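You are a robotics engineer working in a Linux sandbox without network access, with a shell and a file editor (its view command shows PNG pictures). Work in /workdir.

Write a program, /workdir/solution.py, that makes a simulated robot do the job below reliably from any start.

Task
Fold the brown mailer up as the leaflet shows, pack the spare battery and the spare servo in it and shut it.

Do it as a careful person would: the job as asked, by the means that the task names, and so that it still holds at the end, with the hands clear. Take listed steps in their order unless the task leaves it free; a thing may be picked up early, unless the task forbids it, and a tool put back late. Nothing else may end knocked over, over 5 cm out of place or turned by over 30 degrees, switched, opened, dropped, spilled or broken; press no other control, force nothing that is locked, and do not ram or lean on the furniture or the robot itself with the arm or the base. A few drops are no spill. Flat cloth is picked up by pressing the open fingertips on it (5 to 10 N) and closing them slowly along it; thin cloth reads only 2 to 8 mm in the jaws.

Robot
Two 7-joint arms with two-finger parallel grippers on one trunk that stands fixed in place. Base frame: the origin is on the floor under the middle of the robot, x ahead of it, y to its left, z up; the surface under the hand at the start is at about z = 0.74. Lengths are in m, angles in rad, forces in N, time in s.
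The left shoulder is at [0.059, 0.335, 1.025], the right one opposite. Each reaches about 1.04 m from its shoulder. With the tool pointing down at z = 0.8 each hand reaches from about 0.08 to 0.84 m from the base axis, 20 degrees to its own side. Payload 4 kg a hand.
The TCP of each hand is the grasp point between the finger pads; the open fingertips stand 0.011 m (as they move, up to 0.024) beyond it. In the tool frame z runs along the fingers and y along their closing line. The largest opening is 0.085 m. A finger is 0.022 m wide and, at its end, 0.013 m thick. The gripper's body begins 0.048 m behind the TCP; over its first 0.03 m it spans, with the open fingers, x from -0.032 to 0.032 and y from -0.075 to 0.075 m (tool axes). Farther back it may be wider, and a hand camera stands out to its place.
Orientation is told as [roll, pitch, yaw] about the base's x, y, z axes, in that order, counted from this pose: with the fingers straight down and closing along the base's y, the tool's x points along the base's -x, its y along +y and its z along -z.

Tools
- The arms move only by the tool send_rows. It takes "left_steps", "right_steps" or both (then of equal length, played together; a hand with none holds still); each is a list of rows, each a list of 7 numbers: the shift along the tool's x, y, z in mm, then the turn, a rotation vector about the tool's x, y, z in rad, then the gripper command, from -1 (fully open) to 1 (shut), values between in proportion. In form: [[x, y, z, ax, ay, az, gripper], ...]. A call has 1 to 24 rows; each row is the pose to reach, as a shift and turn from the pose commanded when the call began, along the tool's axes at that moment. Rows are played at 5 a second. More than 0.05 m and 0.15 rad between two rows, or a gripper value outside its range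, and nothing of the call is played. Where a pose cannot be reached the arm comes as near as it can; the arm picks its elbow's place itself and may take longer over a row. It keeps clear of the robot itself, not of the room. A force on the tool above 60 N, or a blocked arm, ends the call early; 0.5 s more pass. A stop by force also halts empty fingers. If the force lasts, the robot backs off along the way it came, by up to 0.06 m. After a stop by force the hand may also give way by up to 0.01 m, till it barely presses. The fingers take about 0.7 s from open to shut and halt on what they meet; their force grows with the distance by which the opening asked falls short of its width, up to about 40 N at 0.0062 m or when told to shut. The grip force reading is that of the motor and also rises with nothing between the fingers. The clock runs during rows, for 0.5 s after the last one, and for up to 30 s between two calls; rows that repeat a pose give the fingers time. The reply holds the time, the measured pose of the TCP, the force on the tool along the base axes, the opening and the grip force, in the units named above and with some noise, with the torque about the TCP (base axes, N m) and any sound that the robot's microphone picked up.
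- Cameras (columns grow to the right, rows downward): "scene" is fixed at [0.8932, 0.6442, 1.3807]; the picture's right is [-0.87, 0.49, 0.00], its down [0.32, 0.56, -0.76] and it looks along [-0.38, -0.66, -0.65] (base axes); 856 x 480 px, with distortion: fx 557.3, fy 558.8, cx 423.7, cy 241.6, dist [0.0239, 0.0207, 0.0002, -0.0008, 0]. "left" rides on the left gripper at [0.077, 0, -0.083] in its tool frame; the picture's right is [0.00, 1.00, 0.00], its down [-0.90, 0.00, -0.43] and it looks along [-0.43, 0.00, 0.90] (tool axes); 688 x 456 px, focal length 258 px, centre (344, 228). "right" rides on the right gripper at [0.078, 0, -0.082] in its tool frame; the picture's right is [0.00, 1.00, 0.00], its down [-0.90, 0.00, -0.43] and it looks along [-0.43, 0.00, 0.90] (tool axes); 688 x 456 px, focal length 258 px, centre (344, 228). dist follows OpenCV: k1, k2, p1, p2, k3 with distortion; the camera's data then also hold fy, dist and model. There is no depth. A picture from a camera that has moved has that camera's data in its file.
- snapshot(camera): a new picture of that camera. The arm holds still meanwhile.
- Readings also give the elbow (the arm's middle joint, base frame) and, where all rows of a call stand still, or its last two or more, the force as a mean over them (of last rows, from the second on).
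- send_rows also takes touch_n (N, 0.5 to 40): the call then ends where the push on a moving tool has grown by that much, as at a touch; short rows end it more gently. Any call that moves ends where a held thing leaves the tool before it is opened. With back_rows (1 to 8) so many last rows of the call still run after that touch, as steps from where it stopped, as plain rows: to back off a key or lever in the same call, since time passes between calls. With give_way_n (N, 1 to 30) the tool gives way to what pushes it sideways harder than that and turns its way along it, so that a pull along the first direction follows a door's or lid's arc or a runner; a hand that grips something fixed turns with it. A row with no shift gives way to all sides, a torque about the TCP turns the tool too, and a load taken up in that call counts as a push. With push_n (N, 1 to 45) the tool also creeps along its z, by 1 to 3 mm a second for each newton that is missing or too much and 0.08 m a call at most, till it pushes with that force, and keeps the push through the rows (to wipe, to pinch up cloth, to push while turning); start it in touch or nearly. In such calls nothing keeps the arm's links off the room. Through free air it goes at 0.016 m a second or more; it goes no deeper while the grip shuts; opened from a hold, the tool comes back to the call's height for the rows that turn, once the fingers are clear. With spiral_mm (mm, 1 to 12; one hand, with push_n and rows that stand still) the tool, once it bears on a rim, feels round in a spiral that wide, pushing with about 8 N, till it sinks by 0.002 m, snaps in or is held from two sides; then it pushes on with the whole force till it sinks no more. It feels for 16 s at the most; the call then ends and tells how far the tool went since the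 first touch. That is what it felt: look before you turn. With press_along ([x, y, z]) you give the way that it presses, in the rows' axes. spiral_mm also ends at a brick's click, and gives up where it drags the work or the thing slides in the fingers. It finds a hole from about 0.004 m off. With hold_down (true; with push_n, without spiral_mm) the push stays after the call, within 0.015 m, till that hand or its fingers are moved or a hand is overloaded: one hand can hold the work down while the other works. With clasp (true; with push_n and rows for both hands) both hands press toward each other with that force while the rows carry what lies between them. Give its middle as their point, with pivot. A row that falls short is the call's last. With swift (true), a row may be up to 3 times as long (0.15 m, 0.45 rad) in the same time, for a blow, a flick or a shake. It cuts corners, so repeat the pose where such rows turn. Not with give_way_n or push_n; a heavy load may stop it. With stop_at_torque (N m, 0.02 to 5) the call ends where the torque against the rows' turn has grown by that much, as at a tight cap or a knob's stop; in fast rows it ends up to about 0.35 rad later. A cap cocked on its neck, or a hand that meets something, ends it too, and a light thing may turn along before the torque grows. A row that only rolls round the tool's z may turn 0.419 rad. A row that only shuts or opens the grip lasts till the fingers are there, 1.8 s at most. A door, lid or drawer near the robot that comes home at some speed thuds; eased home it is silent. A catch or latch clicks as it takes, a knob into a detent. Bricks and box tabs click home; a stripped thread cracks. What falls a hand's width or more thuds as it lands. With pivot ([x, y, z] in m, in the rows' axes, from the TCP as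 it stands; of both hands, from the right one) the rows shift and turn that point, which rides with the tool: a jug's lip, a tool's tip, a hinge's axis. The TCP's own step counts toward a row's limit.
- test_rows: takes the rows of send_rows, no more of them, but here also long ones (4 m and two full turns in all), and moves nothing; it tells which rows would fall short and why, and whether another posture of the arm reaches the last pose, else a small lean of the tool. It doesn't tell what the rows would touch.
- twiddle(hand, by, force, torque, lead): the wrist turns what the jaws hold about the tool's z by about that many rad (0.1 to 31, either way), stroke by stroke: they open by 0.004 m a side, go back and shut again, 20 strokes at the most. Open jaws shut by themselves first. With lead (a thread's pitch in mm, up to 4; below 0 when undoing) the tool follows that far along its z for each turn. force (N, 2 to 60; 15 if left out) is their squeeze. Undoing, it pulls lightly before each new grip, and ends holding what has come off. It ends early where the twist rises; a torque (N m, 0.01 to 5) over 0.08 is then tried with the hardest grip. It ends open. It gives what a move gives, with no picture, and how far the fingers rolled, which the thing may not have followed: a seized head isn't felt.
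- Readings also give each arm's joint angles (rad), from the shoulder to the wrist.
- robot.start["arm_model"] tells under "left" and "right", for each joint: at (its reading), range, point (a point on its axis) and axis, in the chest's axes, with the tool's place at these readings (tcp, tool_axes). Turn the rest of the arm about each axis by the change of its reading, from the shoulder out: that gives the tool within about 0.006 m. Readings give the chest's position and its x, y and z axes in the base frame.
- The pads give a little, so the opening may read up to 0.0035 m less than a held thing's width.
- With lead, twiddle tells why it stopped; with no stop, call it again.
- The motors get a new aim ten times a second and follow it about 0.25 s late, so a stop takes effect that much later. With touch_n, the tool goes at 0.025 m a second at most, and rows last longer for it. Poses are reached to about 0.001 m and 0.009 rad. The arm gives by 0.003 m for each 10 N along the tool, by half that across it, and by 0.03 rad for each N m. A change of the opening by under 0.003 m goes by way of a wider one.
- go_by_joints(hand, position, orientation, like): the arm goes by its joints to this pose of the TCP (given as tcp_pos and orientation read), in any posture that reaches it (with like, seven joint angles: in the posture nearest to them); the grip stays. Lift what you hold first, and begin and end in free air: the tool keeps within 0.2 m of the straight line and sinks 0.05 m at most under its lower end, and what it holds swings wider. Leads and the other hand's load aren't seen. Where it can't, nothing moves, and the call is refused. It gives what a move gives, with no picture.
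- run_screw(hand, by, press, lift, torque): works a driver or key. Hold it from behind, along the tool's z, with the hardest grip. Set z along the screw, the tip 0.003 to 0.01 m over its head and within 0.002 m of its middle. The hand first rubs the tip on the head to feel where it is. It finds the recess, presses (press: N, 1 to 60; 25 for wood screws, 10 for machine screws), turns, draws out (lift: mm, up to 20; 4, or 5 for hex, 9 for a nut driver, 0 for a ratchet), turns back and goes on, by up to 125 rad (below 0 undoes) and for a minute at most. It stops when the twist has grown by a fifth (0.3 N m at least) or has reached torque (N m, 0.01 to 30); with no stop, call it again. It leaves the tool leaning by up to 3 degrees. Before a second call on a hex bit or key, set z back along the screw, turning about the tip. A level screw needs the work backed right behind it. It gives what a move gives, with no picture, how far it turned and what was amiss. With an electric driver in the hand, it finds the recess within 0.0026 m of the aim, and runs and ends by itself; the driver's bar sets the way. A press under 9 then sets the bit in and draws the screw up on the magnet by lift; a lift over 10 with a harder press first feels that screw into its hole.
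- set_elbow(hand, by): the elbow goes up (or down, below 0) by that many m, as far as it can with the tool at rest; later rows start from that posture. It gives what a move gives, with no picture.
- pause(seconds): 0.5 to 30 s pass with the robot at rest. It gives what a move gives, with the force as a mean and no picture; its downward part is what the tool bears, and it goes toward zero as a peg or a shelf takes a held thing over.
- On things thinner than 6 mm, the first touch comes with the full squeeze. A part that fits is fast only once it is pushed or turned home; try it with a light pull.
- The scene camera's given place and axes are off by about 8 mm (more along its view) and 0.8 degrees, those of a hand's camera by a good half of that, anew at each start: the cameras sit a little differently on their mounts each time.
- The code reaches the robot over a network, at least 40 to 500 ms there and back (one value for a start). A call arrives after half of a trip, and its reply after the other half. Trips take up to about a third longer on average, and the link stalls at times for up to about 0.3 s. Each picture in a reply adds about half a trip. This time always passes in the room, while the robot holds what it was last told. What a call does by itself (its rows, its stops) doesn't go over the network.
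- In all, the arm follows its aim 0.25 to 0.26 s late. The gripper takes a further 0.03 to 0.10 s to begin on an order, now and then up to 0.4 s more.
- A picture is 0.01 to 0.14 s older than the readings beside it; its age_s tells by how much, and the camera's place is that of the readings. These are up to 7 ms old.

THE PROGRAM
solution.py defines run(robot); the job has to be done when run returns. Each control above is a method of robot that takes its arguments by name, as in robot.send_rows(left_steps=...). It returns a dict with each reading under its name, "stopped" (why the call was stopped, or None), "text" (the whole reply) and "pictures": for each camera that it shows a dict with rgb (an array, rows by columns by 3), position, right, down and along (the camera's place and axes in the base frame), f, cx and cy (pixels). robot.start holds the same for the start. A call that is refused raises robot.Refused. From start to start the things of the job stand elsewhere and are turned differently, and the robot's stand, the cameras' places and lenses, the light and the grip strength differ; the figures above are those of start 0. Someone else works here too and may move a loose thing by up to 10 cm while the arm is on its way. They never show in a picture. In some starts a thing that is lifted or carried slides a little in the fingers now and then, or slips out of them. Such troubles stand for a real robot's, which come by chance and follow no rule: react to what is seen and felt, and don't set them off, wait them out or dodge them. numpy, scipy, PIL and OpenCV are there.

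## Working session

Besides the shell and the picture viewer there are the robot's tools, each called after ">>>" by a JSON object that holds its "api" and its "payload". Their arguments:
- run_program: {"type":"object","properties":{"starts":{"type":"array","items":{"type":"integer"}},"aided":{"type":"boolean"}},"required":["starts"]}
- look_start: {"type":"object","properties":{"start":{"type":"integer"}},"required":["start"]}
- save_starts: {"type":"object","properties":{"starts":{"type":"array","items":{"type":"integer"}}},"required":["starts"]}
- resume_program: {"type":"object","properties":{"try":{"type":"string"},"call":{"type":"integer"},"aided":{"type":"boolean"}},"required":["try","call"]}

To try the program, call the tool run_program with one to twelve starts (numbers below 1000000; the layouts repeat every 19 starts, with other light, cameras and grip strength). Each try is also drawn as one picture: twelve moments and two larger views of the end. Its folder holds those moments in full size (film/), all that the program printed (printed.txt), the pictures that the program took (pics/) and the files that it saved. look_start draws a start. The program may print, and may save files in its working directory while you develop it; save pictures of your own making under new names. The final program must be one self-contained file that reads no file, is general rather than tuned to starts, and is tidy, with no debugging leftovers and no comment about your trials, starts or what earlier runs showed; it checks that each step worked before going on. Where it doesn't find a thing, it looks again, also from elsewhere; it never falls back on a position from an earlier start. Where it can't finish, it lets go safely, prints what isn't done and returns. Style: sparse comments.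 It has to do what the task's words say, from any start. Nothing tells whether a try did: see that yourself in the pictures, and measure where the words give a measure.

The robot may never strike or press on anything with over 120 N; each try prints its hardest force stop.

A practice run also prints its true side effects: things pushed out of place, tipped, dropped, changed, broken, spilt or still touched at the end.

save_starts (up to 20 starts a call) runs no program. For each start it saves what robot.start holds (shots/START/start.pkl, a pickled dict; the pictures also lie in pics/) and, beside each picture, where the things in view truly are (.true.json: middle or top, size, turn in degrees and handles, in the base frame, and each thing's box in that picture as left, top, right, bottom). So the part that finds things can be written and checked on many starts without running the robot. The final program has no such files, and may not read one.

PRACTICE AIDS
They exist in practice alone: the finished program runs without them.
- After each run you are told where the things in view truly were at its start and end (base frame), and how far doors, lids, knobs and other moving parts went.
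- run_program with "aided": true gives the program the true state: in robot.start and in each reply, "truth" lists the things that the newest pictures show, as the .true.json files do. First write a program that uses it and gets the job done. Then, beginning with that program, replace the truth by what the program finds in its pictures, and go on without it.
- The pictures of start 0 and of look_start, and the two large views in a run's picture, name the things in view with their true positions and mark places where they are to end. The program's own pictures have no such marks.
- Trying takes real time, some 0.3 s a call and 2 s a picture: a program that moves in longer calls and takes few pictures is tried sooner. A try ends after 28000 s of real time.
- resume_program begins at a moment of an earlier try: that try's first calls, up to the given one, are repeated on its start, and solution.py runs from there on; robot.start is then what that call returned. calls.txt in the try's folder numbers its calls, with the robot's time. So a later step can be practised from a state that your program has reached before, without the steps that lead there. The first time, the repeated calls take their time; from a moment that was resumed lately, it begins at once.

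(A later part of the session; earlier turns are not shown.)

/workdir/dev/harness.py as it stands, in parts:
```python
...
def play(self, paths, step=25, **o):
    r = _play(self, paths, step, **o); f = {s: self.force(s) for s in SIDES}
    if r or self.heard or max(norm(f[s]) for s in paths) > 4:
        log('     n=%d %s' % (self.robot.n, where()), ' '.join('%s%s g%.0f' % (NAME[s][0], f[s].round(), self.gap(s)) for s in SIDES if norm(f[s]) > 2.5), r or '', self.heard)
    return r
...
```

>>> {"api": "run_program", "payload": {"starts": [0,5,16,18], "aided": true}}

```text
start 0: the program ran to its end; ended at 134 s after 77 calls; force stops 0; side effects: none; picture: runs/057_start0/film.png
truly, at the start (base frame, m): brown mailer middle [0.591, 0.149, 0.741], turned -142.0 degrees; spare battery middle [0.586, -0.105, 0.748], turned 123.0 degrees; brown mailer inside top [0.593, 0.146, 0.743], turned -142.0 degrees; spare servo middle [0.492, -0.068, 0.749], turned 160.0 degrees; red plug middle [0.446, -0.38, 0.746], turned -45.0 degrees; brown mailer right lid wing middle [0.611, -0.017, 0.741], turned to 0.0 degrees (shut 90.0, open 0.0); brown mailer front wall middle [0.547, 0.207, 0.741], turned to 0.0 degrees (shut 90.0, open 0.0); brown mailer right front ear middle [0.472, 0.148, 0.741], turned to -0.0 degrees (shut 90.0, open 0.0); yellow plug middle [0.489, -0.42, 0.746], turned -45.0 degrees; brown mailer right back ear middle [0.559, 0.035, 0.741], turned to 0.0 degrees (shut 90.0, open 0.0); brown mailer left front ear middle [0.623, 0.264, 0.741], turned to -0.0 degrees (shut 90.0, open 0.0); brown mailer right inner wall middle [0.461, 0.05, 0.741], turned to -0.0 degrees (shut 90.0, open 0.0); brown mailer right wall top middle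 [0.484, 0.067, 0.741], turned to -0.0 degrees (shut 90.0, open 0.0); brown mailer right outer wall middle [0.508, 0.085, 0.741], turned to -0.0 degrees (shut 90.0, open 0.0); blue plug middle [0.531, -0.463, 0.746], turned -45.0 degrees; brown mailer tuck flap middle [0.72, -0.019, 0.741], turned to -0.0 degrees (shut 90.0, open 0.0)
truly, at the end (base frame, m): brown mailer middle [0.591, 0.15, 0.741], turned -142.0 degrees; spare battery middle [0.613, -0.217, 0.748], turned 123.0 degrees; brown mailer inside top [0.593, 0.146, 0.743], turned -142.0 degrees; spare servo middle [0.556, -0.286, 0.749], turned 159.0 degrees; brown mailer right back ear middle [0.559, 0.035, 0.742], turned to 0.0 degrees (shut 90.0, open 0.0); brown mailer right wall top middle [0.484, 0.067, 0.742], turned to -0.0 degrees (shut 90.0, open 0.0); brown mailer right inner wall middle [0.461, 0.05, 0.742], turned to -0.0 degrees (shut 90.0, open 0.0); brown mailer right outer wall middle [0.508, 0.086, 0.742], turned to 0.0 degrees (shut 90.0, open 0.0); brown mailer right lid wing middle [0.611, -0.017, 0.741], turned to 0.0 degrees (shut 90.0, open 0.0); brown mailer left back ear middle [0.71, 0.151, 0.742], turned to 0.0 degrees (shut 90.0, open 0.0); brown mailer left outer wall middle [0.674, 0.214, 0.742], turned to 0.0 degrees (shut 90.0, open 0.0); brown mailer left wall top middle [0.698, 0.232, 0.742], turned to -0.0 degrees (shut 90.0, open 0.0); brown mailer back wall middle [0.635, 0.092, 0.741], turned to 0.0 degrees (shut 90.0, open 0.0); brown mailer left inner wall middle [0.721, 0.249, 0.742], turned to -0.0 degrees (shut 90.0, open 0.0); brown mailer right front ear middle [0.472, 0.148, 0.741], turned to -0.0 degrees (shut 90.0, open 0.0); brown mailer lid middle [0.679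, 0.035, 0.741], turned to -0.0 degrees (shut 90.0, open 0.0)
truly, parts that move: brown mailer right lid wing turns from 90 (shut) to 0 (open) degrees: 0 at the start, 0 to 0 on the way, 0 at the end; brown mailer front wall turns from 90 (shut) to 0 (open) degrees: 0 at the start, 0 to 0 on the way, -0 at the end; brown mailer right front ear turns from 90 (shut) to 0 (open) degrees: -0 at the start, -0 to -0 on the way, -0 at the end; brown mailer right back ear turns from 90 (shut) to 0 (open) degrees: 0 at the start, 0 to 0 on the way, 0 at the end; brown mailer left front ear turns from 90 (shut) to 0 (open) degrees: -0 at the start, -0 to -0 on the way, -0 at the end; brown mailer right inner wall turns from 90 (shut) to 0 (open) degrees: -0 at the start, -0 to -0 on the way, -0 at the end; brown mailer right wall top turns from 90 (shut) to 0 (open) degrees: -0 at the start, -0 to -0 on the way, -0 at the end; brown mailer right outer wall turns from 90 (shut) to 0 (open) degrees: -0 at the start, -0 to -0 on the way, 0 at the end
the front wall: a hand did not get to its place: out of reach
the front wall: a hand did not get to its place: out of reach
the front wall: a hand did not get to its place: out of reach
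the front wall: a hand did not get to its place: out of reach

start 5: the program ran to its end; ended at 1188 s after 479 calls; force stops 0; side effects: none; picture: runs/057_start5/film.png
truly, at the start (base frame, m): brown mailer middle [0.46, 0.119, 0.741], turned 46.0 degrees; spare battery middle [0.513, -0.066, 0.748], turned -126.0 degrees; brown mailer inside top [0.457, 0.122, 0.743], turned 46.0 degrees; spare servo middle [0.374, -0.11, 0.749], turned -179.0 degrees; brown mailer left front ear middle [0.445, 0.001, 0.741], turned to -0.0 degrees (shut 90.0, open 0.0); brown mailer right back ear middle [0.474, 0.237, 0.741], turned to 0.0 degrees (shut 90.0, open 0.0); brown mailer left inner wall middle [0.345, 0.002, 0.741], turned to -0.0 degrees (shut 90.0, open 0.0); brown mailer left wall top middle [0.366, 0.023, 0.741], turned to -0.0 degrees (shut 90.0, open 0.0); brown mailer right lid wing middle [0.416, 0.282, 0.741], turned to 0.0 degrees (shut 90.0, open 0.0); brown mailer left outer wall middle [0.386, 0.044, 0.741], turned to -0.0 degrees (shut 90.0, open 0.0); brown mailer right outer wall middle [0.533, 0.195, 0.741], turned to -0.0 degrees (shut 90.0, open 0.0); brown mailer right wall top middle [0.554, 0.216, 0.741], turned to -0.0 degrees (shut 90.0, open 0.0); brown mailer right inner wall middle [0.574, 0.237, 0.741], turned to -0.0 degrees (shut 90.0, open 0.0); brown mailer back wall middle [0.407, 0.17, 0.741], turned to -0.0 degrees (shut 90.0, open 0.0); brown mailer front wall middle [0.512, 0.069, 0.741], turned to 0.0 degrees (shut 90.0, open 0.0); brown mailer lid middle [0.356, 0.22, 0.741], turned to -0.0 degrees (shut 90.0, open 0.0)
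truly, at the end (base frame, m): brown mailer right wall top middle [0.447, -0.067, 0.794], turned to 93.8 degrees (shut 90.0, open 0.0); brown mailer left wall top middle [0.442, 0.083, 0.794], turned to 93.7 degrees (shut 90.0, open 0.0); brown mailer right lid wing middle [0.448, -0.057, 0.773], turned to 96.0 degrees (shut 90.0, open 0.0); brown mailer right outer wall middle [0.447, -0.071, 0.768], turned to 89.5 degrees (shut 90.0, open 0.0); brown mailer left lid wing middle [0.444, 0.073, 0.773], turned to 94.3 degrees (shut 90.0, open 0.0); brown mailer right inner wall middle [0.447, -0.064, 0.768], turned to 85.4 degrees (shut 90.0, open 0.0); brown mailer left outer wall middle [0.442, 0.086, 0.768], turned to 89.5 degrees (shut 90.0, open 0.0); brown mailer left inner wall middle [0.442, 0.079, 0.768], turned to 85.5 degrees (shut 90.0, open 0.0); brown mailer lid middle [0.445, 0.008, 0.792], turned to 91.7 degrees (shut 90.0, open 0.0); brown mailer back wall middle [0.491, 0.009, 0.768], turned to 91.2 degrees (shut 90.0, open 0.0); brown mailer tuck flap middle [0.401, 0.006, 0.767], turned to 87.6 degrees (shut 90.0, open 0.0); brown mailer front wall middle [0.396, 0.006, 0.768], turned to 84.5 degrees (shut 90.0, open 0.0); mailer leaflet middle [0.825, 0.106, 0.873], turned -87.0 degrees; red plug middle [0.684, -0.353, 0.746], turned 0.0 degrees; yellow plug middle [0.743, -0.351, 0.746], turned 0.0 degrees
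truly, parts that move: brown mailer left front ear turns from 90 (shut) to 0 (open) degrees: -0 at the start, -25.4 to 165.8 on the way, 89.4 at the end; brown mailer right back ear turns from 90 (shut) to 0 (open) degrees: 0 at the start, 0 to 154.6 on the way, 89.4 at the end; brown mailer left inner wall turns from 90 (shut) to 0 (open) degrees: -0 at the start, -0 to 110.4 on the way, 85.5 at the end; brown mailer left wall top turns from 90 (shut) to 0 (open) degrees: -0 at the start, -0 to 94.2 on the way, 93.7 at the end; brown mailer right lid wing turns from 90 (shut) to 0 (open) degrees: 0 at the start, 0 to 162.6 on the way, 96 at the end; brown mailer left outer wall turns from 90 (shut) to 0 (open) degrees: -0 at the start, -0.2 to 90.7 on the way, 89.5 at the end; brown mailer right outer wall turns from 90 (shut) to 0 (open) degrees: -0 at the start, -1.2 to 90.5 on the way, 89.5 at the end; brown mailer right wall top turns from 90 (shut) to 0 (open) degrees: -0 at the start, -0.7 to 98.3 on the way, 93.8 at the end
shutting the lid: the lid did not stay shut
shutting the lid: the lid did not stay shut
shutting the lid: the lid did not stay shut
shutting the lid: the lid did not stay shut

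start 16: the program ran to its end; ended at 901 s after 405 calls; force stops 0; side effects: none; picture: runs/057_start16/film.png
truly, at the start (base frame, m): brown mailer middle [0.46, 0.121, 0.741], turned -97.0 degrees; spare battery middle [0.61, -0.096, 0.748], turned -108.0 degrees; brown mailer inside top [0.464, 0.121, 0.743], turned -97.0 degrees; spare servo middle [0.468, -0.167, 0.749], turned -28.0 degrees; brown mailer right inner wall middle [0.438, -0.041, 0.741], turned to -0.0 degrees (shut 90.0, open 0.0); brown mailer left wall top middle [0.477, 0.255, 0.741], turned to -0.0 degrees (shut 90.0, open 0.0); brown mailer left outer wall middle [0.473, 0.226, 0.741], turned to -0.0 degrees (shut 90.0, open 0.0); brown mailer left inner wall middle [0.481, 0.284, 0.741], turned to -0.0 degrees (shut 90.0, open 0.0); brown mailer left back ear middle [0.543, 0.206, 0.741], turned to 0.0 degrees (shut 90.0, open 0.0); brown mailer right wall top middle [0.442, -0.012, 0.741], turned to -0.0 degrees (shut 90.0, open 0.0); brown mailer left front ear middle [0.401, 0.225, 0.741], turned to -0.0 degrees (shut 90.0, open 0.0); brown mailer right back ear middle [0.518, 0.018, 0.741], turned to 0.0 degrees (shut 90.0, open 0.0); brown mailer right outer wall middle [0.446, 0.017, 0.741], turned to -0.0 degrees (shut 90.0, open 0.0); brown mailer right lid wing middle [0.592, 0.017, 0.741], turned to 0.0 degrees (shut 90.0, open 0.0); brown mailer left lid wing middle [0.614, 0.188, 0.741], turned to 0.0 degrees (shut 90.0, open 0.0); brown mailer back wall middle [0.532, 0.112, 0.741], turned to -0.0 degrees (shut 90.0, open 0.0)
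truly, at the end (base frame, m): brown mailer right wall top middle [0.448, -0.065, 0.794], turned to 93.8 degrees (shut 90.0, open 0.0); brown mailer left wall top middle [0.449, 0.086, 0.794], turned to 94.0 degrees (shut 90.0, open 0.0); brown mailer right lid wing middle [0.45, -0.054, 0.773], turned to 98.1 degrees (shut 90.0, open 0.0); brown mailer right outer wall middle [0.448, -0.068, 0.768], turned to 89.5 degrees (shut 90.0, open 0.0); brown mailer right inner wall middle [0.448, -0.061, 0.768], turned to 85.4 degrees (shut 90.0, open 0.0); brown mailer left lid wing middle [0.45, 0.075, 0.773], turned to 96.7 degrees (shut 90.0, open 0.0); brown mailer left outer wall middle [0.449, 0.089, 0.768], turned to 89.5 degrees (shut 90.0, open 0.0); brown mailer left inner wall middle [0.449, 0.082, 0.768], turned to 85.2 degrees (shut 90.0, open 0.0); brown mailer right front ear middle [0.419, -0.065, 0.768], turned to 89.3 degrees (shut 90.0, open 0.0); brown mailer lid middle [0.449, 0.01, 0.792], turned to 91.5 degrees (shut 90.0, open 0.0); brown mailer left front ear middle [0.42, 0.085, 0.768], turned to 89.4 degrees (shut 90.0, open 0.0); brown mailer back wall middle [0.494, 0.01, 0.768], turned to 91.4 degrees (shut 90.0, open 0.0); brown mailer tuck flap middle [0.405, 0.01, 0.767], turned to 87.8 degrees (shut 90.0, open 0.0); brown mailer front wall middle [0.4, 0.01, 0.768], turned to 84.6 degrees (shut 90.0, open 0.0); mailer leaflet middle [0.792, 0.117, 0.873], turned -93.0 degrees
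truly, parts that move: brown mailer right inner wall turns from 90 (shut) to 0 (open) degrees: -0 at the start, -0 to 110.1 on the way, 85.4 at the end; brown mailer left wall top turns from 90 (shut) to 0 (open) degrees: -0 at the start, -0 to 94.4 on the way, 94 at the end; brown mailer left outer wall turns from 90 (shut) to 0 (open) degrees: -0 at the start, -0.2 to 90.5 on the way, 89.5 at the end; brown mailer left inner wall turns from 90 (shut) to 0 (open) degrees: -0 at the start, -0 to 110 on the way, 85.2 at the end; brown mailer left back ear turns from 90 (shut) to 0 (open) degrees: 0 at the start, -0.1 to 158.7 on the way, 89.4 at the end; brown mailer right wall top turns from 90 (shut) to 0 (open) degrees: -0 at the start, -0.3 to 98.7 on the way, 93.8 at the end; brown mailer left front ear turns from 90 (shut) to 0 (open) degrees: -0 at the start, -24.1 to 165.3 on the way, 89.4 at the end; brown mailer right back ear turns from 90 (shut) to 0 (open) degrees: 0 at the start, 0 to 158.5 on the way, 89.4 at the end
shutting the lid: the lid did not stay shut
shutting the lid: the lid did not stay shut

start 18: the program ran to its end; ended at 595 s after 308 calls; force stops 0; side effects: none; picture: runs/057_start18/film.png
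truly, at the start (base frame, m): brown mailer middle [0.322, -0.01, 0.741], turned -124.0 degrees; spare battery middle [0.336, -0.24, 0.748], turned -69.0 degrees; brown mailer inside top [0.325, -0.012, 0.743], turned -124.0 degrees; spare servo middle [0.341, -0.321, 0.749], turned -61.0 degrees; brown mailer left outer wall middle [0.38, 0.077, 0.741], turned to -0.0 degrees (shut 90.0, open 0.0); brown mailer left back ear middle [0.434, 0.029, 0.741], turned to 0.0 degrees (shut 90.0, open 0.0); brown mailer back wall middle [0.383, -0.051, 0.741], turned to -0.0 degrees (shut 90.0, open 0.0); brown mailer left wall top middle [0.397, 0.102, 0.741], turned to -0.0 degrees (shut 90.0, open 0.0); brown mailer left front ear middle [0.315, 0.108, 0.741], turned to -0.0 degrees (shut 90.0, open 0.0); brown mailer left inner wall middle [0.413, 0.126, 0.741], turned to -0.0 degrees (shut 90.0, open 0.0); brown mailer front wall middle [0.262, 0.03, 0.741], turned to 0.0 degrees (shut 90.0, open 0.0); brown mailer left lid wing middle [0.49, -0.019, 0.741], turned to 0.0 degrees (shut 90.0, open 0.0); brown mailer lid middle [0.442, -0.091, 0.741], turned to -0.0 degrees (shut 90.0, open 0.0); brown mailer right back ear middle [0.329, -0.129, 0.741], turned to 0.0 degrees (shut 90.0, open 0.0); brown mailer right outer wall middle [0.264, -0.097, 0.741], turned to -0.0 degrees (shut 90.0, open 0.0); brown mailer right front ear middle [0.21, -0.049, 0.741], turned to -0.0 degrees (shut 90.0, open 0.0)
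truly, at the end (base frame, m): brown mailer middle [0.448, 0.022, 0.741], turned -94.0 degrees; spare battery middle [0.421, -0.277, 0.748], turned -69.0 degrees; brown mailer inside top [0.452, 0.021, 0.743], turned -94.0 degrees; spare servo middle [0.341, -0.321, 0.749], turned -61.0 degrees; brown mailer right lid wing middle [0.491, -0.068, 0.839], turned to 0.4 degrees (shut 90.0, open 0.0); brown mailer left wall top middle [0.454, 0.097, 0.794], turned to 94.0 degrees (shut 90.0, open 0.0); brown mailer front wall middle [0.401, 0.025, 0.768], turned to 89.7 degrees (shut 90.0, open 0.0); brown mailer left inner wall middle [0.453, 0.093, 0.768], turned to 85.2 degrees (shut 90.0, open 0.0); brown mailer left outer wall middle [0.454, 0.1, 0.768], turned to 89.5 degrees (shut 90.0, open 0.0); brown mailer left lid wing middle [0.504, 0.103, 0.839], turned to 0.1 degrees (shut 90.0, open 0.0); brown mailer lid middle [0.497, 0.018, 0.839], turned to 0.3 degrees (shut 90.0, open 0.0); brown mailer left back ear middle [0.481, 0.094, 0.767], turned to 89.3 degrees (shut 90.0, open 0.0); brown mailer tuck flap middle [0.498, 0.018, 0.907], turned to 5.0 degrees (shut 90.0, open 0.0); brown mailer right inner wall middle [0.435, -0.139, 0.754], turned to 27.6 degrees (shut 90.0, open 0.0); brown mailer right front ear middle [0.414, -0.056, 0.767], turned to 75.2 degrees (shut 90.0, open 0.0); brown mailer right back ear middle [0.469, -0.057, 0.767], turned to 85.0 degrees (shut 90.0, open 0.0)
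truly, parts that move: brown mailer left outer wall turns from 90 (shut) to 0 (open) degrees: -0 at the start, -0 to 90.5 on the way, 89.5 at the end; brown mailer left back ear turns from 90 (shut) to 0 (open) degrees: 0 at the start, 0 to 163.8 on the way, 89.3 at the end; brown mailer back wall turns from 90 (shut) to 0 (open) degrees: -0 at the start, -0 to 133.6 on the way, 87.9 at the end; brown mailer left wall top turns from 90 (shut) to 0 (open) degrees: -0 at the start, -0 to 94 on the way, 94 at the end; brown mailer left front ear turns from 90 (shut) to 0 (open) degrees: -0 at the start, -18 to 164.5 on the way, 89.4 at the end; brown mailer left inner wall turns from 90 (shut) to 0 (open) degrees: -0 at the start, -0 to 110 on the way, 85.2 at the end; brown mailer front wall turns from 90 (shut) to 0 (open) degrees: 0 at the start, 0 to 142.6 on the way, 89.7 at the end; brown mailer left lid wing turns from 90 (shut) to 0 (open) degrees: 0 at the start, 0 to 0.1 on the way, 0.1 at the end
the right side: the right side did not stay up
the right side: the right side did not stay up
the right side: the right side did not stay up
the right side: the right side did not stay up
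```

```bash
cd /workdir; cut -c1-210 runs/057_start16/log.txt
```

```text
== 0 finding the things[] call 0 t=0
     n=12 survey:890  stopped in row 14 (left hand): the force on the tool changed by as much as was asked; the commanded pose now lies on the row's line, as far along as the tool got 
  items battery [610. -96. 748.] m[196.3 176.6] yaw -11 tilt 0 err 4 servo [ 468. -167.  749.] m[285.1  45. ] yaw 69 tilt 0 err 1
  z 739.9 places [array([405.,  20.]), array([450.,  10.]), array([440.,  10.])] mount {1: array([-0.4, -0.4, -1.1, -0.2, -0.3, -0.6]), -1: array([ 0.9, -0.4,  7.3, -0.2, -0.1,  0.7])}
== 1 the front wall[] call 14 t=26
  look0 n=18 overview:912  (460 121 -97) err -0.5 0.4 -0.5 | 
  items battery [610. -96. 748.] m[196.4 176.8] yaw -11 tilt 0 err 4 servo [ 468. -167.  749.] m[285.2  45.2] yaw 69 tilt 0 err 8
  picked battery right gap 30.2 ('err', array([0., 0.]), -90.0)
     n=26 put_down:1043  stopped in row 6 (right hand): the force on the tool changed by as much as was asked; the commanded pose now lies on the row's line, as far along as the tool got 
  look1 n=31 overview:912  (460 121 -97) err -0.4 0.3 -0.5 | 
  items battery [ 632. -112.  748.] m[209.2 200.8] yaw -11 tilt 0 err 4 servo [ 468. -167.  749.] m[285.   45.3] yaw 69 tilt 0 err 8
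  picked servo right gap 35.4 ('err', array([ 0.1, -0.9]), -179.0)
     n=39 put_down:1043 r[-1. -0.  4.] g35  
  look2 n=44 overview:912  (460 121 -97) err -0.4 0.5 -0.5 | 
  items battery [ 632. -112.  748.] m[209.2 200.6] yaw -11 tilt 0 err 4 servo [ 545. -194.  749.] m[301.8 125. ] yaw 69 tilt 0 err 7
  look3 n=47 herd:1082  (460 121 -97) err -0.2 -0.2 -0.4 | 
     n=49 herd:1084 r[-1. -4.  0.] g0 l[1. 6. 3.] g0  
  look4 n=52 herd:1092  (406 19 -90) err 0.2 0.3 -0.2 | 
  look5 n=56 hold_flat:972  (406 19 -90) err -0.6 0.5 -0.2 | 
     n=58 bear:281 l[-6.  7. 35.] g0  
     n=59 bear:281 l[ 6. -3. 34.] g0  
  look6 n=61 raise_front:1137  (406 19 -90) err -0.3 0.5 -0.3 | 
     n=63 pry:1124 r[-14.  -1.   9.] g0 l[ 6. -2. 34.] g0  
     n=64 pry:1125 r[-6. -0.  3.] g0 l[ 6. -3. 33.] g0  
  look7 n=67 raise_front:1140  (406 19 -90) err -0.3 0.1 -0.1 | ?FR=26
     n=68 raise_front:1143 r[-10.  -3.   8.] g0 l[ 6. -2. 33.] g0  
  look8 n=74 raise_front:1149  (404 21 -90) err -0.4 0.2 0.4 | ?FR=86 rFE=-10 lFE=-10
== 2 the back wall[] call 72 t=152
  look9 n=80 hold_flat:972  (404 21 -90) err -0.2 0.6 0.5 | FR=86
     n=82 bear:281 r[-8. -6. 30.] g0  
     n=83 bear:281 r[-4.  1. 29.] g0  
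  look10 n=85 bend_tuck:1182  (405 21 -90) err 0.6 0.9 0.6 | FR=86
     n=87 pry:1124 r[-5. -0. 31.] g0 l[12. -2.  1.] g0  
     n=88 pry:1125 r[-6. -0. 30.] g0 l[10.  0.  4.] g0  
  look11 n=91 bend_tuck:1185  (403 18 -88) err -0.0 0.6 0.0 | FR=86 ?TU=17
  look12 n=95 bend_tuck:1191  (403 18 -88) err 0.3 0.7 0.0 | FR=86 ?TU=51
  look13 n=100 hold_flat:972  (399 15 -88) err -0.1 0.2 -0.7 | FR=86 TU=51 rFE=-10
     n=102 bear:281 r[-4. -1. 32.] g0  
  look14 n=104 raise_back:1165  (399 15 -88) err -0.2 0.4 -0.7 | FR=86 TU=51 rFE=-10
  look15 n=113 overview:912  (398 14 -88) err -0.3 0.3 -0.4 | TU=6 rFE=-10 lFE=-10
== 3 moving the mailer back[1] call 111 t=243
  look16 n=116 overview:912  (398 14 -88) err -0.4 0.4 -0.4 | TU=6 rFE=-10 lFE=-10
  items battery [ 632. -112.  748.] m[132.8 230.1] yaw -20 tilt 0 err 6 servo [ 545. -194.  749.] m[212.4 140.9] yaw 60 tilt 0 err 2
  look17 n=122 herd:1082  (398 14 -88) err 0.2 -0.5 -0.4 | rFE=-10 lFE=-10
     n=123 herd:1084 r[-4. -2.  8.] g0 l[-0.  3.  1.] g0  
  look18 n=126 herd:1092  (449 10 -90) err -0.2 0.2 -0.0 | rFE=-10 lFE=-10
== 4 an ear[1, -1] call 124 t=263
  look19 n=130 hold_front:987  (450 10 -90) err -1.0 0.8 -0.0 | FR=86 BA=76 TU=6 rFE=-10 lFE=-10
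     n=132 bear:281 l[-4.  4. 24.] g3  
  look20 n=135 hold_front:996  (448 10 -90) err -0.6 1.0 0.0 | FR=91 BA=75 rFE=-10 lFE=-10
  look21 n=141 fold_ear:1210  (449 9 -90) err -0.6 0.7 0.1 | FR=90 ?BA=75 ?rFE=91 lFE=-10
== 5 an ear[1, 1] call 139 t=293
  look22 n=144 hold_front:985  (449 9 -90) err -0.8 0.9 0.1 | FR=90 BA=75 rFE=91 lFE=-10
  look23 n=151 fold_ear:1210  (449 9 -90) err -0.7 0.3 -0.2 | FR=90 ?BA=60 rFE=91 ?rBE=88[82] lFE=-10
== 6 an ear[-1, -1] call 149 t=313
  look24 n=155 hold_front:987  (446 11 -90) err -0.3 0.9 0.0 | FR=86 BA=60 TU=6 rFE=91 rBE=88 lFE=-10
     n=157 bear:281 r[-4. -3. 26.] g3  
  look25 n=160 hold_front:996  (446 11 -90) err -1.1 0.6 -0.2 | FR=90 BA=61 rFE=91 rBE=88 lFE=-10
  look26 n=166 fold_ear:1210  (446 12 -90) err -0.5 0.8 -0.1 | FR=90 ?BA=61 rFE=91 rBE=88 ?lFE=92
== 7 an ear[-1, 1] call 164 t=343
  look27 n=169 hold_front:985  (446 12 -90) err -0.8 0.9 -0.1 | FR=90 BA=61 rFE=91 rBE=88 lFE=92
  look28 n=177 fold_ear:1210  (447 12 -90) err 0.1 0.1 0.2 | FR=90 ?BA=59 rFE=91 rBE=88 lFE=92 ?lBE=88[92]
== 8 the left side[-1] call 175 t=370
  look29 n=181 hold_front:985  (448 13 -90) err -0.6 -0.1 0.2 | FR=90 BA=59 rFE=91 rBE=88 lFE=92
     n=183 pry:1124 r[-1. -1. 24.] g3 l[-0. 11. 11.] g0  
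     n=184 pry:1125 r[-2. -2. 23.] g3 l[-1.  7. 10.] g0  
  look30 n=187 roll_side:1219  (448 12 -90) err 0.6 0.2 0.3 | FR=90 BA=59 rFE=91 rBE=88 lFE=92 ?lI=28
  look31 n=194 roll_side:1229  (448 12 -90) err 0.5 0.3 0.3 | FR=90 BA=59 rFE=91 rBE=88 lFE=92 lBE=88 ?lO=44 lI=55[47]
     n=197 iron:1242 r[-0. -3. 25.] g3 l[-3. -1. 19.] g0  
  look32 n=201 iron:1246  (448 13 -90) err 0.6 0.2 0.1 | FR=90 ?BA=60 rFE=91 rBE=88 lFE=90 lBE=88 lO=50 lT=52 lI=56[47]
  look33 n=206 hold_back:1251  (446 10 -90) err 0.8 -0.2 -0.1 | BA=60 TU=6 rFE=91 rBE=88 lFE=90 lBE=88 lO=50 lT=52 lI=56[47]
     n=208 hold_back:1255 r[ 1. -0.  4.] g3  
  look34 n=210 hold_back:1257  (447 11 -91) err 2.2 -0.5 1.0 | FR=86 ?BA=89 rFE=91 rBE=89 lT=52 lI=56[47]
     n=213 lock:1269 r[0. 1. 4.] g3 l[-2.  1.  7.] g9  
     n=214 lock:1269 r[1. 1. 4.] g3 l[-4.  3. 18.] g9  
     n=215 lock:1269 r[2. 0. 4.] g3 l[-6.  4. 29.] g9  heard: click
     n=218 bear:281 r[-1.  2.  4.] g3 l[-4.  3. 25.] g0  
  look35 n=222 lock:1279  (447 12 -92) err 1.6 -0.4 0.8 | TU=6 rFE=91 rBE=88 lFE=89 lBE=89 ?lO=90[86] lT=94 lI=85
== 9 the right side[1] call 220 t=472
  look36 n=225 hold_front:987  (447 12 -92) err 0.4 0.7 0.3 | FR=86 BA=89 TU=6 rFE=91 lFE=89 lBE=89 lO=90 lT=94 lI=85
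     n=227 bear:281 l[-4.  6. 26.] g3  
  look37 n=230 hold_front:996  (444 11 -92) err -0.1 0.5 0.2 | FR=90 BA=89 rFE=91 lFE=89 lBE=89 lO=90 lT=94 lI=85
     n=232 pry:1124 r[ -2. -18.  12.] g0 l[-2.  4. 23.] g3  
     n=233 pry:1125 r[-2. -9. 14.] g0 l[-1.  7. 23.] g3  
  look38 n=236 roll_side:1219  (445 12 -92) err -0.2 0.7 0.2 | FR=90 BA=89 rFE=91 ?rI=31[28] lFE=89 lBE=89 lO=90 lT=94 lI=85
  look39 n=243 roll_side:1229  (446 10 -92) err 0.1 0.5 0.2 | FR=90 BA=88 rI=53 lFE=89 lBE=89 lO=90 lT=94 lI=85
     n=246 iron:1242 r[-1.  1. 15.] g0 l[-1.  2. 25.] g3  
  look40 n=250 iron:1246  (446 10 -92) err 0.3 0.5 0.3 | FR=90 TU=6 rT=58 rI=51 lFE=89 lBE=89 lO=90 lT=94 lI=85
     n=253 lock:1269 r[-2. -1.  9.] g9 l[-2.  4. 25.] g3  
     n=254 lock:1269 r[-6. -3. 20.] g9 l[-1.  3. 23.] g3  
     n=255 lock:1269 r[-7. -4. 28.] g10 l[-1.  3. 24.] g3  heard: click
     n=258 bear:281 r[-4. -3. 25.] g0 l[ 0.  2. 24.] g3  
  look41 n=262 lock:1279  (443 12 -92) err -0.6 0.3 0.3 | FR=90 TU=5 ?rO=90 rT=94 rI=85 lFE=89 lO=90 lT=94 lI=85
== 10 packing the battery['battery'] call 260 t=556
  look42 n=267 overview:912  (443 12 -92) err -0.1 0.7 0.6 | TU=5 rBE=89 rO=90 rT=94 rI=85 lBE=89 lO=90 lT=94 lI=85
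  items battery [ 632. -112.  748.] m[119.4 191.4] yaw -17 tilt 0 err 4 servo [ 545. -194.  749.] m[203.5 106.4] yaw 63 tilt 0 err 4
  picked battery right gap 30.1 ('err', array([0., 0.]), -90.0)
  look43 n=275 pack:1305  (443 12 -92) err -0.2 2.0 0.7 | FR=90 TU=5 rFE=89 rBE=89 rO=90 rT=94 rI=85 lO=90 lT=94
  look44 n=284 overview:912  (443 12 -92) err -0.1 0.3 0.6 | TU=5 rBE=89 rO=90 rT=94 rI=85 lBE=89 lO=90 lT=94 lI=85
  items battery [453.  37. 751.] m[-25.2   9. ] yaw 90 tilt 0 err 9 servo [ 545. -194.  749.] m[203.5 106.7] yaw 63 tilt 0 err 4
== 11 packing the servo['servo'] call 282 t=603
  look45 n=287 overview:912  (443 12 -92) err -0.1 0.9 0.5 | TU=5 rBE=89 rO=90 rT=94 rI=85 lBE=89 lO=90 lT=94 lI=85
  items battery [453.  37. 751.] m[-25.2   8.5] yaw 90 tilt 0 err 9 servo [ 545. -194.  749.] m[203.4 106.4] yaw 63 tilt 0 err 4
  picked servo right gap 35.3 ('err', array([ 0.5, -1.8]), -179.0)
  look46 n=295 pack:1305  (443 12 -92) err -0.5 1.6 0.6 | FR=90 TU=5 rFE=89 rBE=89 rO=90 rT=94 rI=85 lO=90 lT=94
     n=298 put_down:1043  stopped in row 6 (right hand): the force on the tool changed by as much as was asked; the commanded pose now lies on the row's line, as far along as the tool got 
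  look47 n=304 overview:912  (444 12 -92) err -0.1 0.5 0.2 | TU=4 rBE=89 rO=90 rT=94 rI=85 lBE=89 lO=90 lT=94 lI=85
  items battery [454.  38. 751.] m[-25.9   8.7] yaw 90 tilt 0 err 6 servo [450. -15. 752.] m[27.2  6.3] yaw -179 tilt 0 err 6
== 12 the left wing[-1] call 302 t=642
  look48 n=308 hold_rim:1006  (444 12 -92) err -0.8 -0.1 0.4 | FR=90 BA=88 TU=4 rFE=89 rBE=89 rO=90 rT=94 rI=85 lT=94
     n=310 bear:281 r[-9. -3. 35.] g0  
  look49 n=312 hold_rim:1010  (444 13 -92) err -0.3 -0.6 0.6 | FR=90 BA=88 TU=4 rFE=90 rBE=90 rO=90 rT=94 rI=85 lT=94
  look50 n=318 fold_wing:1323  (446 13 -92) err -1.4 0.5 0.5 | FR=90 BA=91 rFE=90 rBE=90 rO=90 rT=94 rI=85 lBE=89 lT=94 ?lW=97[92]
== 13 the tuck[] call 316 t=674
  look51 n=322 hold_rim:1006  (444 13 -92) err -0.3 0.6 0.3 | FR=90 BA=91 TU=4 rT=94 lFE=89 lBE=89 lO=90 lT=94 lI=85 lW=97
     n=324 bear:281 l[-6.  3. 34.] g0  
  look52 n=326 hold_rim:1010  (444 13 -92) err -0.3 0.8 0.1 | FR=90 BA=91 TU=4 rT=94 lFE=90 lBE=90 lO=90 lT=94 lI=85 lW=97
     n=327 fold_tuck:1330 r[-2.  3.  4.] g3 l[-6.  2. 34.] g0  
  look53 n=331 fold_tuck:1336  (446 12 -92) err -0.0 0.5 -0.2 | FR=90 BA=90 ?TU=54[86] rT=94 lFE=90 lBE=90 lO=90 lT=94 lI=85 lW=97 TU!
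== 14 the right wing[1] call 329 t=701
  look54 n=334 hold_rim:1004  (446 12 -92) err -0.5 -0.1 -0.6 | FR=90 BA=90 TU=54 rT=94 lFE=90 lBE=90 lO=90 lT=94 lI=85 lW=97
  look55 n=340 fold_wing:1323  (447 11 -92) err 0.4 0.4 -0.4 | FR=90 BA=91 TU=54 rT=94 ?rW=98[92] lFE=90 lBE=90 lO=90 lT=94 lI=85 lW=97 rW!
== 15 shutting the lid[] call 338 t=725
  look56 n=344 hold_rim:1004  (447 11 -92) err -0.0 0.5 -0.2 | FR=90 BA=91 TU=54 rT=94 rW=98 lFE=90 lBE=90 lO=90 lT=94 lI=85 lW=97
     n=348 shut_lid:1347 r[-1. -1.  4.] g56 l[-1.  2. 33.] g0  
  look57 n=356 overview:912  (447 11 -91) err 0.2 -0.2 -0.4 | rFE=89 rBE=89 rO=90 rT=94 rI=85 rW=98 lFE=89 lBE=89 lO=90 lT=94 lI=85 lW=97
!! shutting the lid: the lid did not stay shut
  look58 n=361 overview:912  (447 11 -91) err 0.2 0.0 -0.4 | rFE=89 rBE=89 rO=90 rT=94 rI=85 rW=98 lFE=89 lBE=89 lO=90 lT=94 lI=85 lW=97
  look59 n=364 hold_rim:1006  (447 11 -91) err -0.4 -0.8 -0.5 | FR=85 BA=91 LI=92[75] TU=88 rT=94 rW=98 lFE=89 lBE=89 lO=90 lT=94 lI=85 lW=97 LI!
     n=366 bear:281 l[-8.  2. 35.] g0  
  look60 n=368 hold_rim:1010  (448 11 -91) err -0.2 -0.5 -0.5 | FR=85 BA=91 LI=92 TU=88 rT=94 rW=98 lFE=90 lBE=90 lO=90 lT=94 lI=85 lW=97
  look61 n=380 overview:912  (447 12 -90) err 0.2 -0.7 -0.3 | rFE=89 rBE=89 rO=90 rT=94 rI=85 rW=98 lFE=89 lBE=89 lO=90 lT=94 lI=85 lW=97
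!! shutting the lid: the lid did not stay shut
  look62 n=385 overview:912  (447 12 -90) err 0.0 -0.4 -0.3 | rFE=89 rBE=89 rO=90 rT=94 rI=85 rW=98 lFE=89 lBE=89 lO=90 lT=94 lI=85 lW=97
  look63 n=388 hold_rim:1006  (448 12 -90) err -0.8 -1.0 -0.7 | FR=85 BA=91 LI=92[75] TU=88 rT=94 rW=98 lFE=89 lBE=89 lO=90 lT=94 lI=85 lW=97 LI!
     n=390 bear:281 l[-6.  4. 36.] g0  
  look64 n=392 hold_rim:1010  (448 11 -90) err 0.0 -0.4 -0.6 | FR=85 BA=91 LI=92 TU=88 rT=94 rW=98 lFE=90 lBE=90 lO=90 lT=94 lI=85 lW=97
  look65 n=404 overview:912  (448 10 -90) err -0.1 -0.1 0.1 | ?LI=92[78] rFE=89 rBE=89 rO=90 rT=94 rI=85 rW=98 lBE=89 lO=90 lT=94 lI=85 lW=97 LI!
END DONE t=899 FR=85 BA=91 LI=92 TU=88 rFE=89 rBE=89 rO=90 rT=94 rI=85 rW=98 lFE=89 lBE=89 lO=90 lT=94 lI=85 lW=97
```

View /workdir/runs/057_start16/film.png

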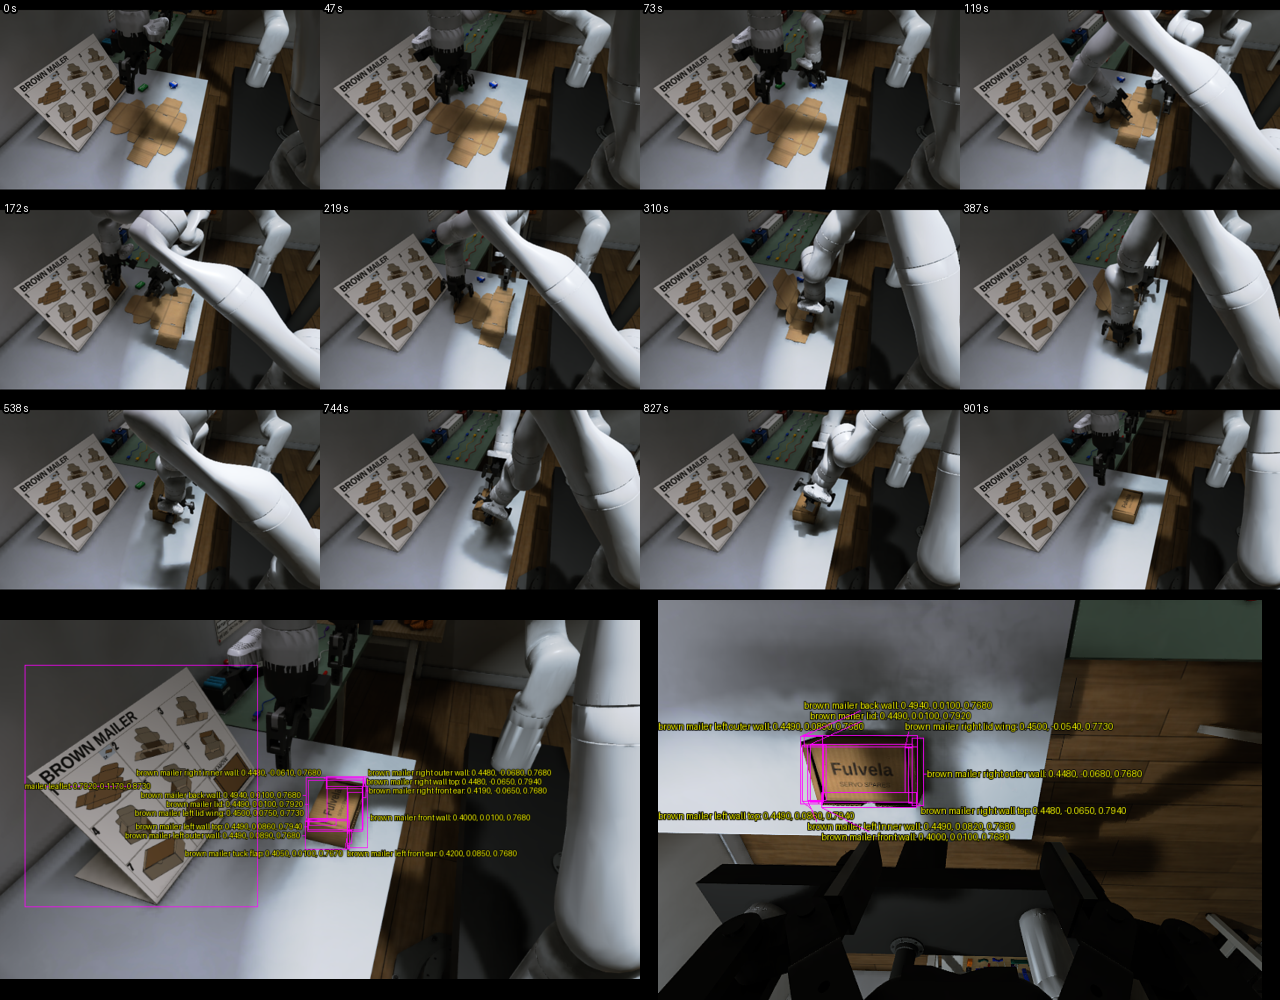

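```bash
cd /workdir && sed -i 's/stopped in row.*as much as was asked.*/touch/' runs/057_*/log.txt; sed -i "s/r or '', self.heard/(r or '')[:60], self.heard/" dev/harness.py; cut -c1-150 runs/057_start0/log.txt | tail -14; grep -B3 -A1 -m1 'out of reach' runs/057_start0/replies.txt | cut -c1-400; awk '/^== 9/,0' runs/057_start18/log.txt | cut -c1-170 | head -24; echo; grep -h '!$\|places\|herd' runs/057_start{5,18}/log.txt | sed 's/|.*?/| ?/' | cut -c1-150
```

```text
  look5 n=61 overview:912  (591 150 -142) err 1.0 0.2 -0.5 | 
  look6 n=64 overview:912  (591 150 -142) err 1.0 0.1 -0.5 | 
  items battery [ 613. -217.  748.] m[204.5 304.3] yaw -94 tilt 0 err 7 servo [ 556. -286.  749.] m[291.7 324.4] yaw -58 tilt 0 err 2
     n=65 herd:1082  out of reach 
     n=66 herd:1082  out of reach 
!! the front wall: a hand did not get to its place: out of reach
     n=68 lift:294  out of reach 
  look7 n=71 overview:912  (591 150 -142) err 0.9 0.3 -0.5 | 
  look8 n=74 overview:912  (591 150 -142) err 0.9 0.3 -0.5 | 
  items battery [ 613. -217.  748.] m[204.7 304. ] yaw -95 tilt 0 err 7 servo [ 556. -286.  749.] m[291.9 324. ] yaw -59 tilt 0 err 2
     n=75 herd:1082  out of reach 
     n=76 herd:1082  out of reach 
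!! the front wall: a hand did not get to its place: out of reach
END not done: the front wall t=134 FR=-0 BA=0 LI=-0 TU=-0 rFE=-0 rBE=0 rO=0 rT=-0 rI=-0 rW=0 lFE=-0 lBE=0 lO=0 lT=-0 lI=-0
left_grasp_force: 32.3
left_joint angles: [0.213, 1.114, 0.047, 0.03, -0.047, 2.0, -0.761]
left_elbow: [0.4294, 0.256, 1.2106]
left hand out of reach, approached as far as the arm can: row 6 (row 6: joint 4 at its end (1 is at the shoulder); short by 0.036 m and 0.105 rad)
right_tcp_pos: [0.5228, 0.0135, 0.999]
== 9 the right side[1] call 216 t=427
  look38 n=222 hold_front:987  (445 7 -90) err 0.2 0.2 -0.0 | FR=84 BA=88 TU=5 rFE=73[84] lFE=89 lBE=89 lO=89 lT=94 lI=85
     n=224 bear:281 l[-2.  3. 22.] g4  
  look39 n=227 hold_front:996  (442 8 -90) err 0.5 0.9 0.1 | FR=91 BA=88 rFE=73[84] lFE=89 lBE=89 lO=90 lT=94 lI=85
     n=229 pry:1124 r[  1. -14.   9.] g0 l[-2.  2. 24.] g4  
     n=230 pry:1125 r[-2. -6.  9.] g0 l[-1.  3. 23.] g3  
  look40 n=233 roll_side:1219  (443 8 -90) err 0.7 0.5 -0.0 | FR=90 BA=88 rFE=73[84] ?rI=27 lFE=89 lBE=89 lO=90 lT=94 lI=85 BA!
  look41 n=240 roll_side:1229  (444 8 -90) err 0.2 0.4 0.2 | FR=90 BA=88 rFE=74[84] rI=27[47] lFE=89 lBE=89 lO=90 lT=94 lI=85 rI!
!! the right side: the right side did not stay up
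  look42 n=247 overview:912  (443 12 -91) err -0.2 -0.1 -0.0 | TU=5 rFE=74[84] rBE=85 rI=27 lFE=89 lBE=89 lO=90 lT=94 lI=85
  look43 n=250 hold_front:987  (443 12 -91) err 0.1 0.4 -0.3 | FR=90 BA=88 TU=5 rFE=74[84] rI=27 lFE=89 lBE=89 lO=90 lT=94 lI=85
     n=252 bear:281 l[-3.  4. 23.] g3  
  look44 n=255 hold_front:996  (444 11 -92) err 0.2 0.8 0.4 | FR=91 BA=88 rFE=74[84] rI=27 lFE=89 lBE=89 lO=90 lT=94 lI=85
  look45 n=262 roll_side:1229  (444 11 -92) err 0.2 0.1 0.5 | FR=90 BA=88 rFE=74[84] rI=27[47] lFE=89 lBE=89 lO=90 lT=94 lI=85 rI!
!! the right side: the right side did not stay up
  look46 n=269 overview:912  (443 14 -92) err 0.0 0.2 -0.1 | TU=5 rFE=74[83] rBE=85 rI=27 lFE=89 lBE=89 lO=90 lT=94 lI=85
  look47 n=272 hold_front:987  (443 14 -92) err 0.2 0.7 -0.3 | FR=90 BA=88 TU=5 rFE=74[83] rI=27 lFE=89 lBE=89 lO=90 lT=94 lI=85
     n=274 bear:281 l[-2.  4. 24.] g4  
  look48 n=277 hold_front:996  (445 14 -92) err 0.5 0.6 -0.2 | FR=91 BA=88 rFE=74[83] rI=27 lFE=89 lBE=89 lO=90 lT=94 lI=85
  look49 n=284 roll_side:1229  (446 14 -92) err 0.4 0.7 -0.4 | FR=90 BA=88 rFE=75[83] rI=28[47] lFE=89 lBE=89 lO=90 lT=94 lI=85 rI!
!! the right side: the right side did not stay up
  look50 n=291 overview:912  (444 17 -93) err -0.5 0.8 0.3 | TU=5 rFE=75[83] rBE=85 rI=28 lFE=89 lBE=89 lO=90 lT=94 lI=85
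  look51 n=294 hold_front:987  (444 17 -93) err 0.2 1.0 0.1 | FR=90 BA=88 TU=5 rFE=75[83] rI=28 lFE=89 lBE=89 lO=90 lT=94 lI=85
     n=296 bear:281 l[-3.  3. 22.] g3  

  z 739.8 places [array([410.,  30.]), array([450.,  10.]), array([440.,  10.])] mount {1: array([3.8, 0.2, 5.3, 0.2, 0.1, 0.2]), -1: array([-2.1,  2.
  look3 n=47 herd:1082  (460 119 46) err 0.2 -0.6 -0.3 | 
     n=48 herd:1084 r[-1. -5.  7.] g0 l[ 3.  2. -0.] g0  
  look4 n=51 herd:1092  (473 53 33) err 0.1 -0.3 -0.0 | 
  look7 n=71 herd:1082  (473 53 33) err -0.4 0.5 0.1 | 
     n=74 herd:1084 r[-2. -3.  4.] g0 l[ 2.  2. -0.] g0  
  look8 n=77 herd:1092  (406 32 -57) err 0.7 0.4 -0.1 | 
  look10 n=84 herd:1082  (406 32 -57) err 0.2 -0.3 -0.1 | 
     n=86 herd:1084 r[-1. -3.  4.] g0 l[ 0.  5. -0.] g0  
  look11 n=89 herd:1092  (410 31 -90) err -0.2 0.2 -0.3 | 
  look24 n=156 herd:1082  (401 26 -89) err -0.4 -0.2 -0.0 | rFE=-11 lFE=-11
     n=157 herd:1084 r[ 0. -5. -0.] g0 l[-0.  5.  0.] g0  
  look25 n=160 herd:1092  (449 10 -90) err -0.3 -0.2 -0.0 | rFE=-11 lFE=-11
  items battery [450.  38. 751.] m[-26.1  11.9] yaw 90 tilt 0 err 10 servo [448. -13. 752.] m[24.9 11.2] yaw -1 tilt 0 err 253 ITEM!
  look57 n=359 fold_wing:1323  (439 13 -91) err -0.1 0.9 0.0 | ?lW=95[74] lW!
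  look66 n=406 hold_rim:1006  (441 10 -91) err 0.0 -0.6 -0.3 | FR=84 BA=91 LI=92[76] TU=88 rT=94 rW=96 lFE=89[80] lBE=89 lO=90 lT=94 lI=86 lW=94 LI!
  look70 n=433 hold_rim:1006  (443 9 -90) err 0.0 -0.8 -0.1 | FR=84 BA=91 LI=92[75] TU=88 rT=94 rW=96 lFE=90[80] lBE=89 lO=90 lT=94 lI=86 lW=94 LI!
  look74 n=460 hold_rim:1006  (443 9 -89) err 0.1 -0.6 -0.2 | FR=84 BA=91 LI=92[75] TU=88 rT=94 rW=96 lFE=89[80] lBE=89 lO=90 lT=94 lI=86 lW=94 LI!
  z 739.8 places [array([335.,  20.]), array([450.,  10.]), array([440.,  10.])] mount {1: array([-0. ,  2.1, 10.8, -0.3,  0. , -0.2]), -1: array([-0.
  look2 n=35 herd:1082  (322 -10 -124) err -0.3 -0.3 0.3 | 
     n=37 herd:1084 r[-1. -2.  5.] g0  
  look3 n=40 herd:1092  (340 34 -115) err -0.2 -0.3 0.5 | 
  look5 n=47 herd:1082  (340 34 -115) err -0.3 -0.3 0.6 | 
  look6 n=51 herd:1092  (335 22 -90) err -0.3 -0.1 -0.3 | 
  look19 n=118 herd:1082  (328 18 -89) err -0.4 -0.2 0.4 | rFE=-6 lFE=-6
     n=120 herd:1084 r[ 1. -4.  2.] g0 l[-1.  5.  3.] g0  
  look20 n=123 herd:1092  (450 9 -90) err -0.4 -0.5 -0.1 | rFE=-6 lFE=-6
  look40 n=233 roll_side:1219  (443 8 -90) err 0.7 0.5 -0.0 | ?rI=27 lFE=89 lBE=89 lO=90 lT=94 lI=85 BA!
  look41 n=240 roll_side:1229  (444 8 -90) err 0.2 0.4 0.2 | FR=90 BA=88 rFE=74[84] rI=27[47] lFE=89 lBE=89 lO=90 lT=94 lI=85 rI!
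  look45 n=262 roll_side:1229  (444 11 -92) err 0.2 0.1 0.5 | FR=90 BA=88 rFE=74[84] rI=27[47] lFE=89 lBE=89 lO=90 lT=94 lI=85 rI!
  look49 n=284 roll_side:1229  (446 14 -92) err 0.4 0.7 -0.4 | FR=90 BA=88 rFE=75[83] rI=28[47] lFE=89 lBE=89 lO=90 lT=94 lI=85 rI!
  look53 n=306 roll_side:1229  (447 16 -93) err 0.3 0.1 -0.1 | FR=90 BA=88 rFE=75[83] rI=28[47] lFE=89 lBE=89 lO=90 lT=94 lI=85 rI!
```

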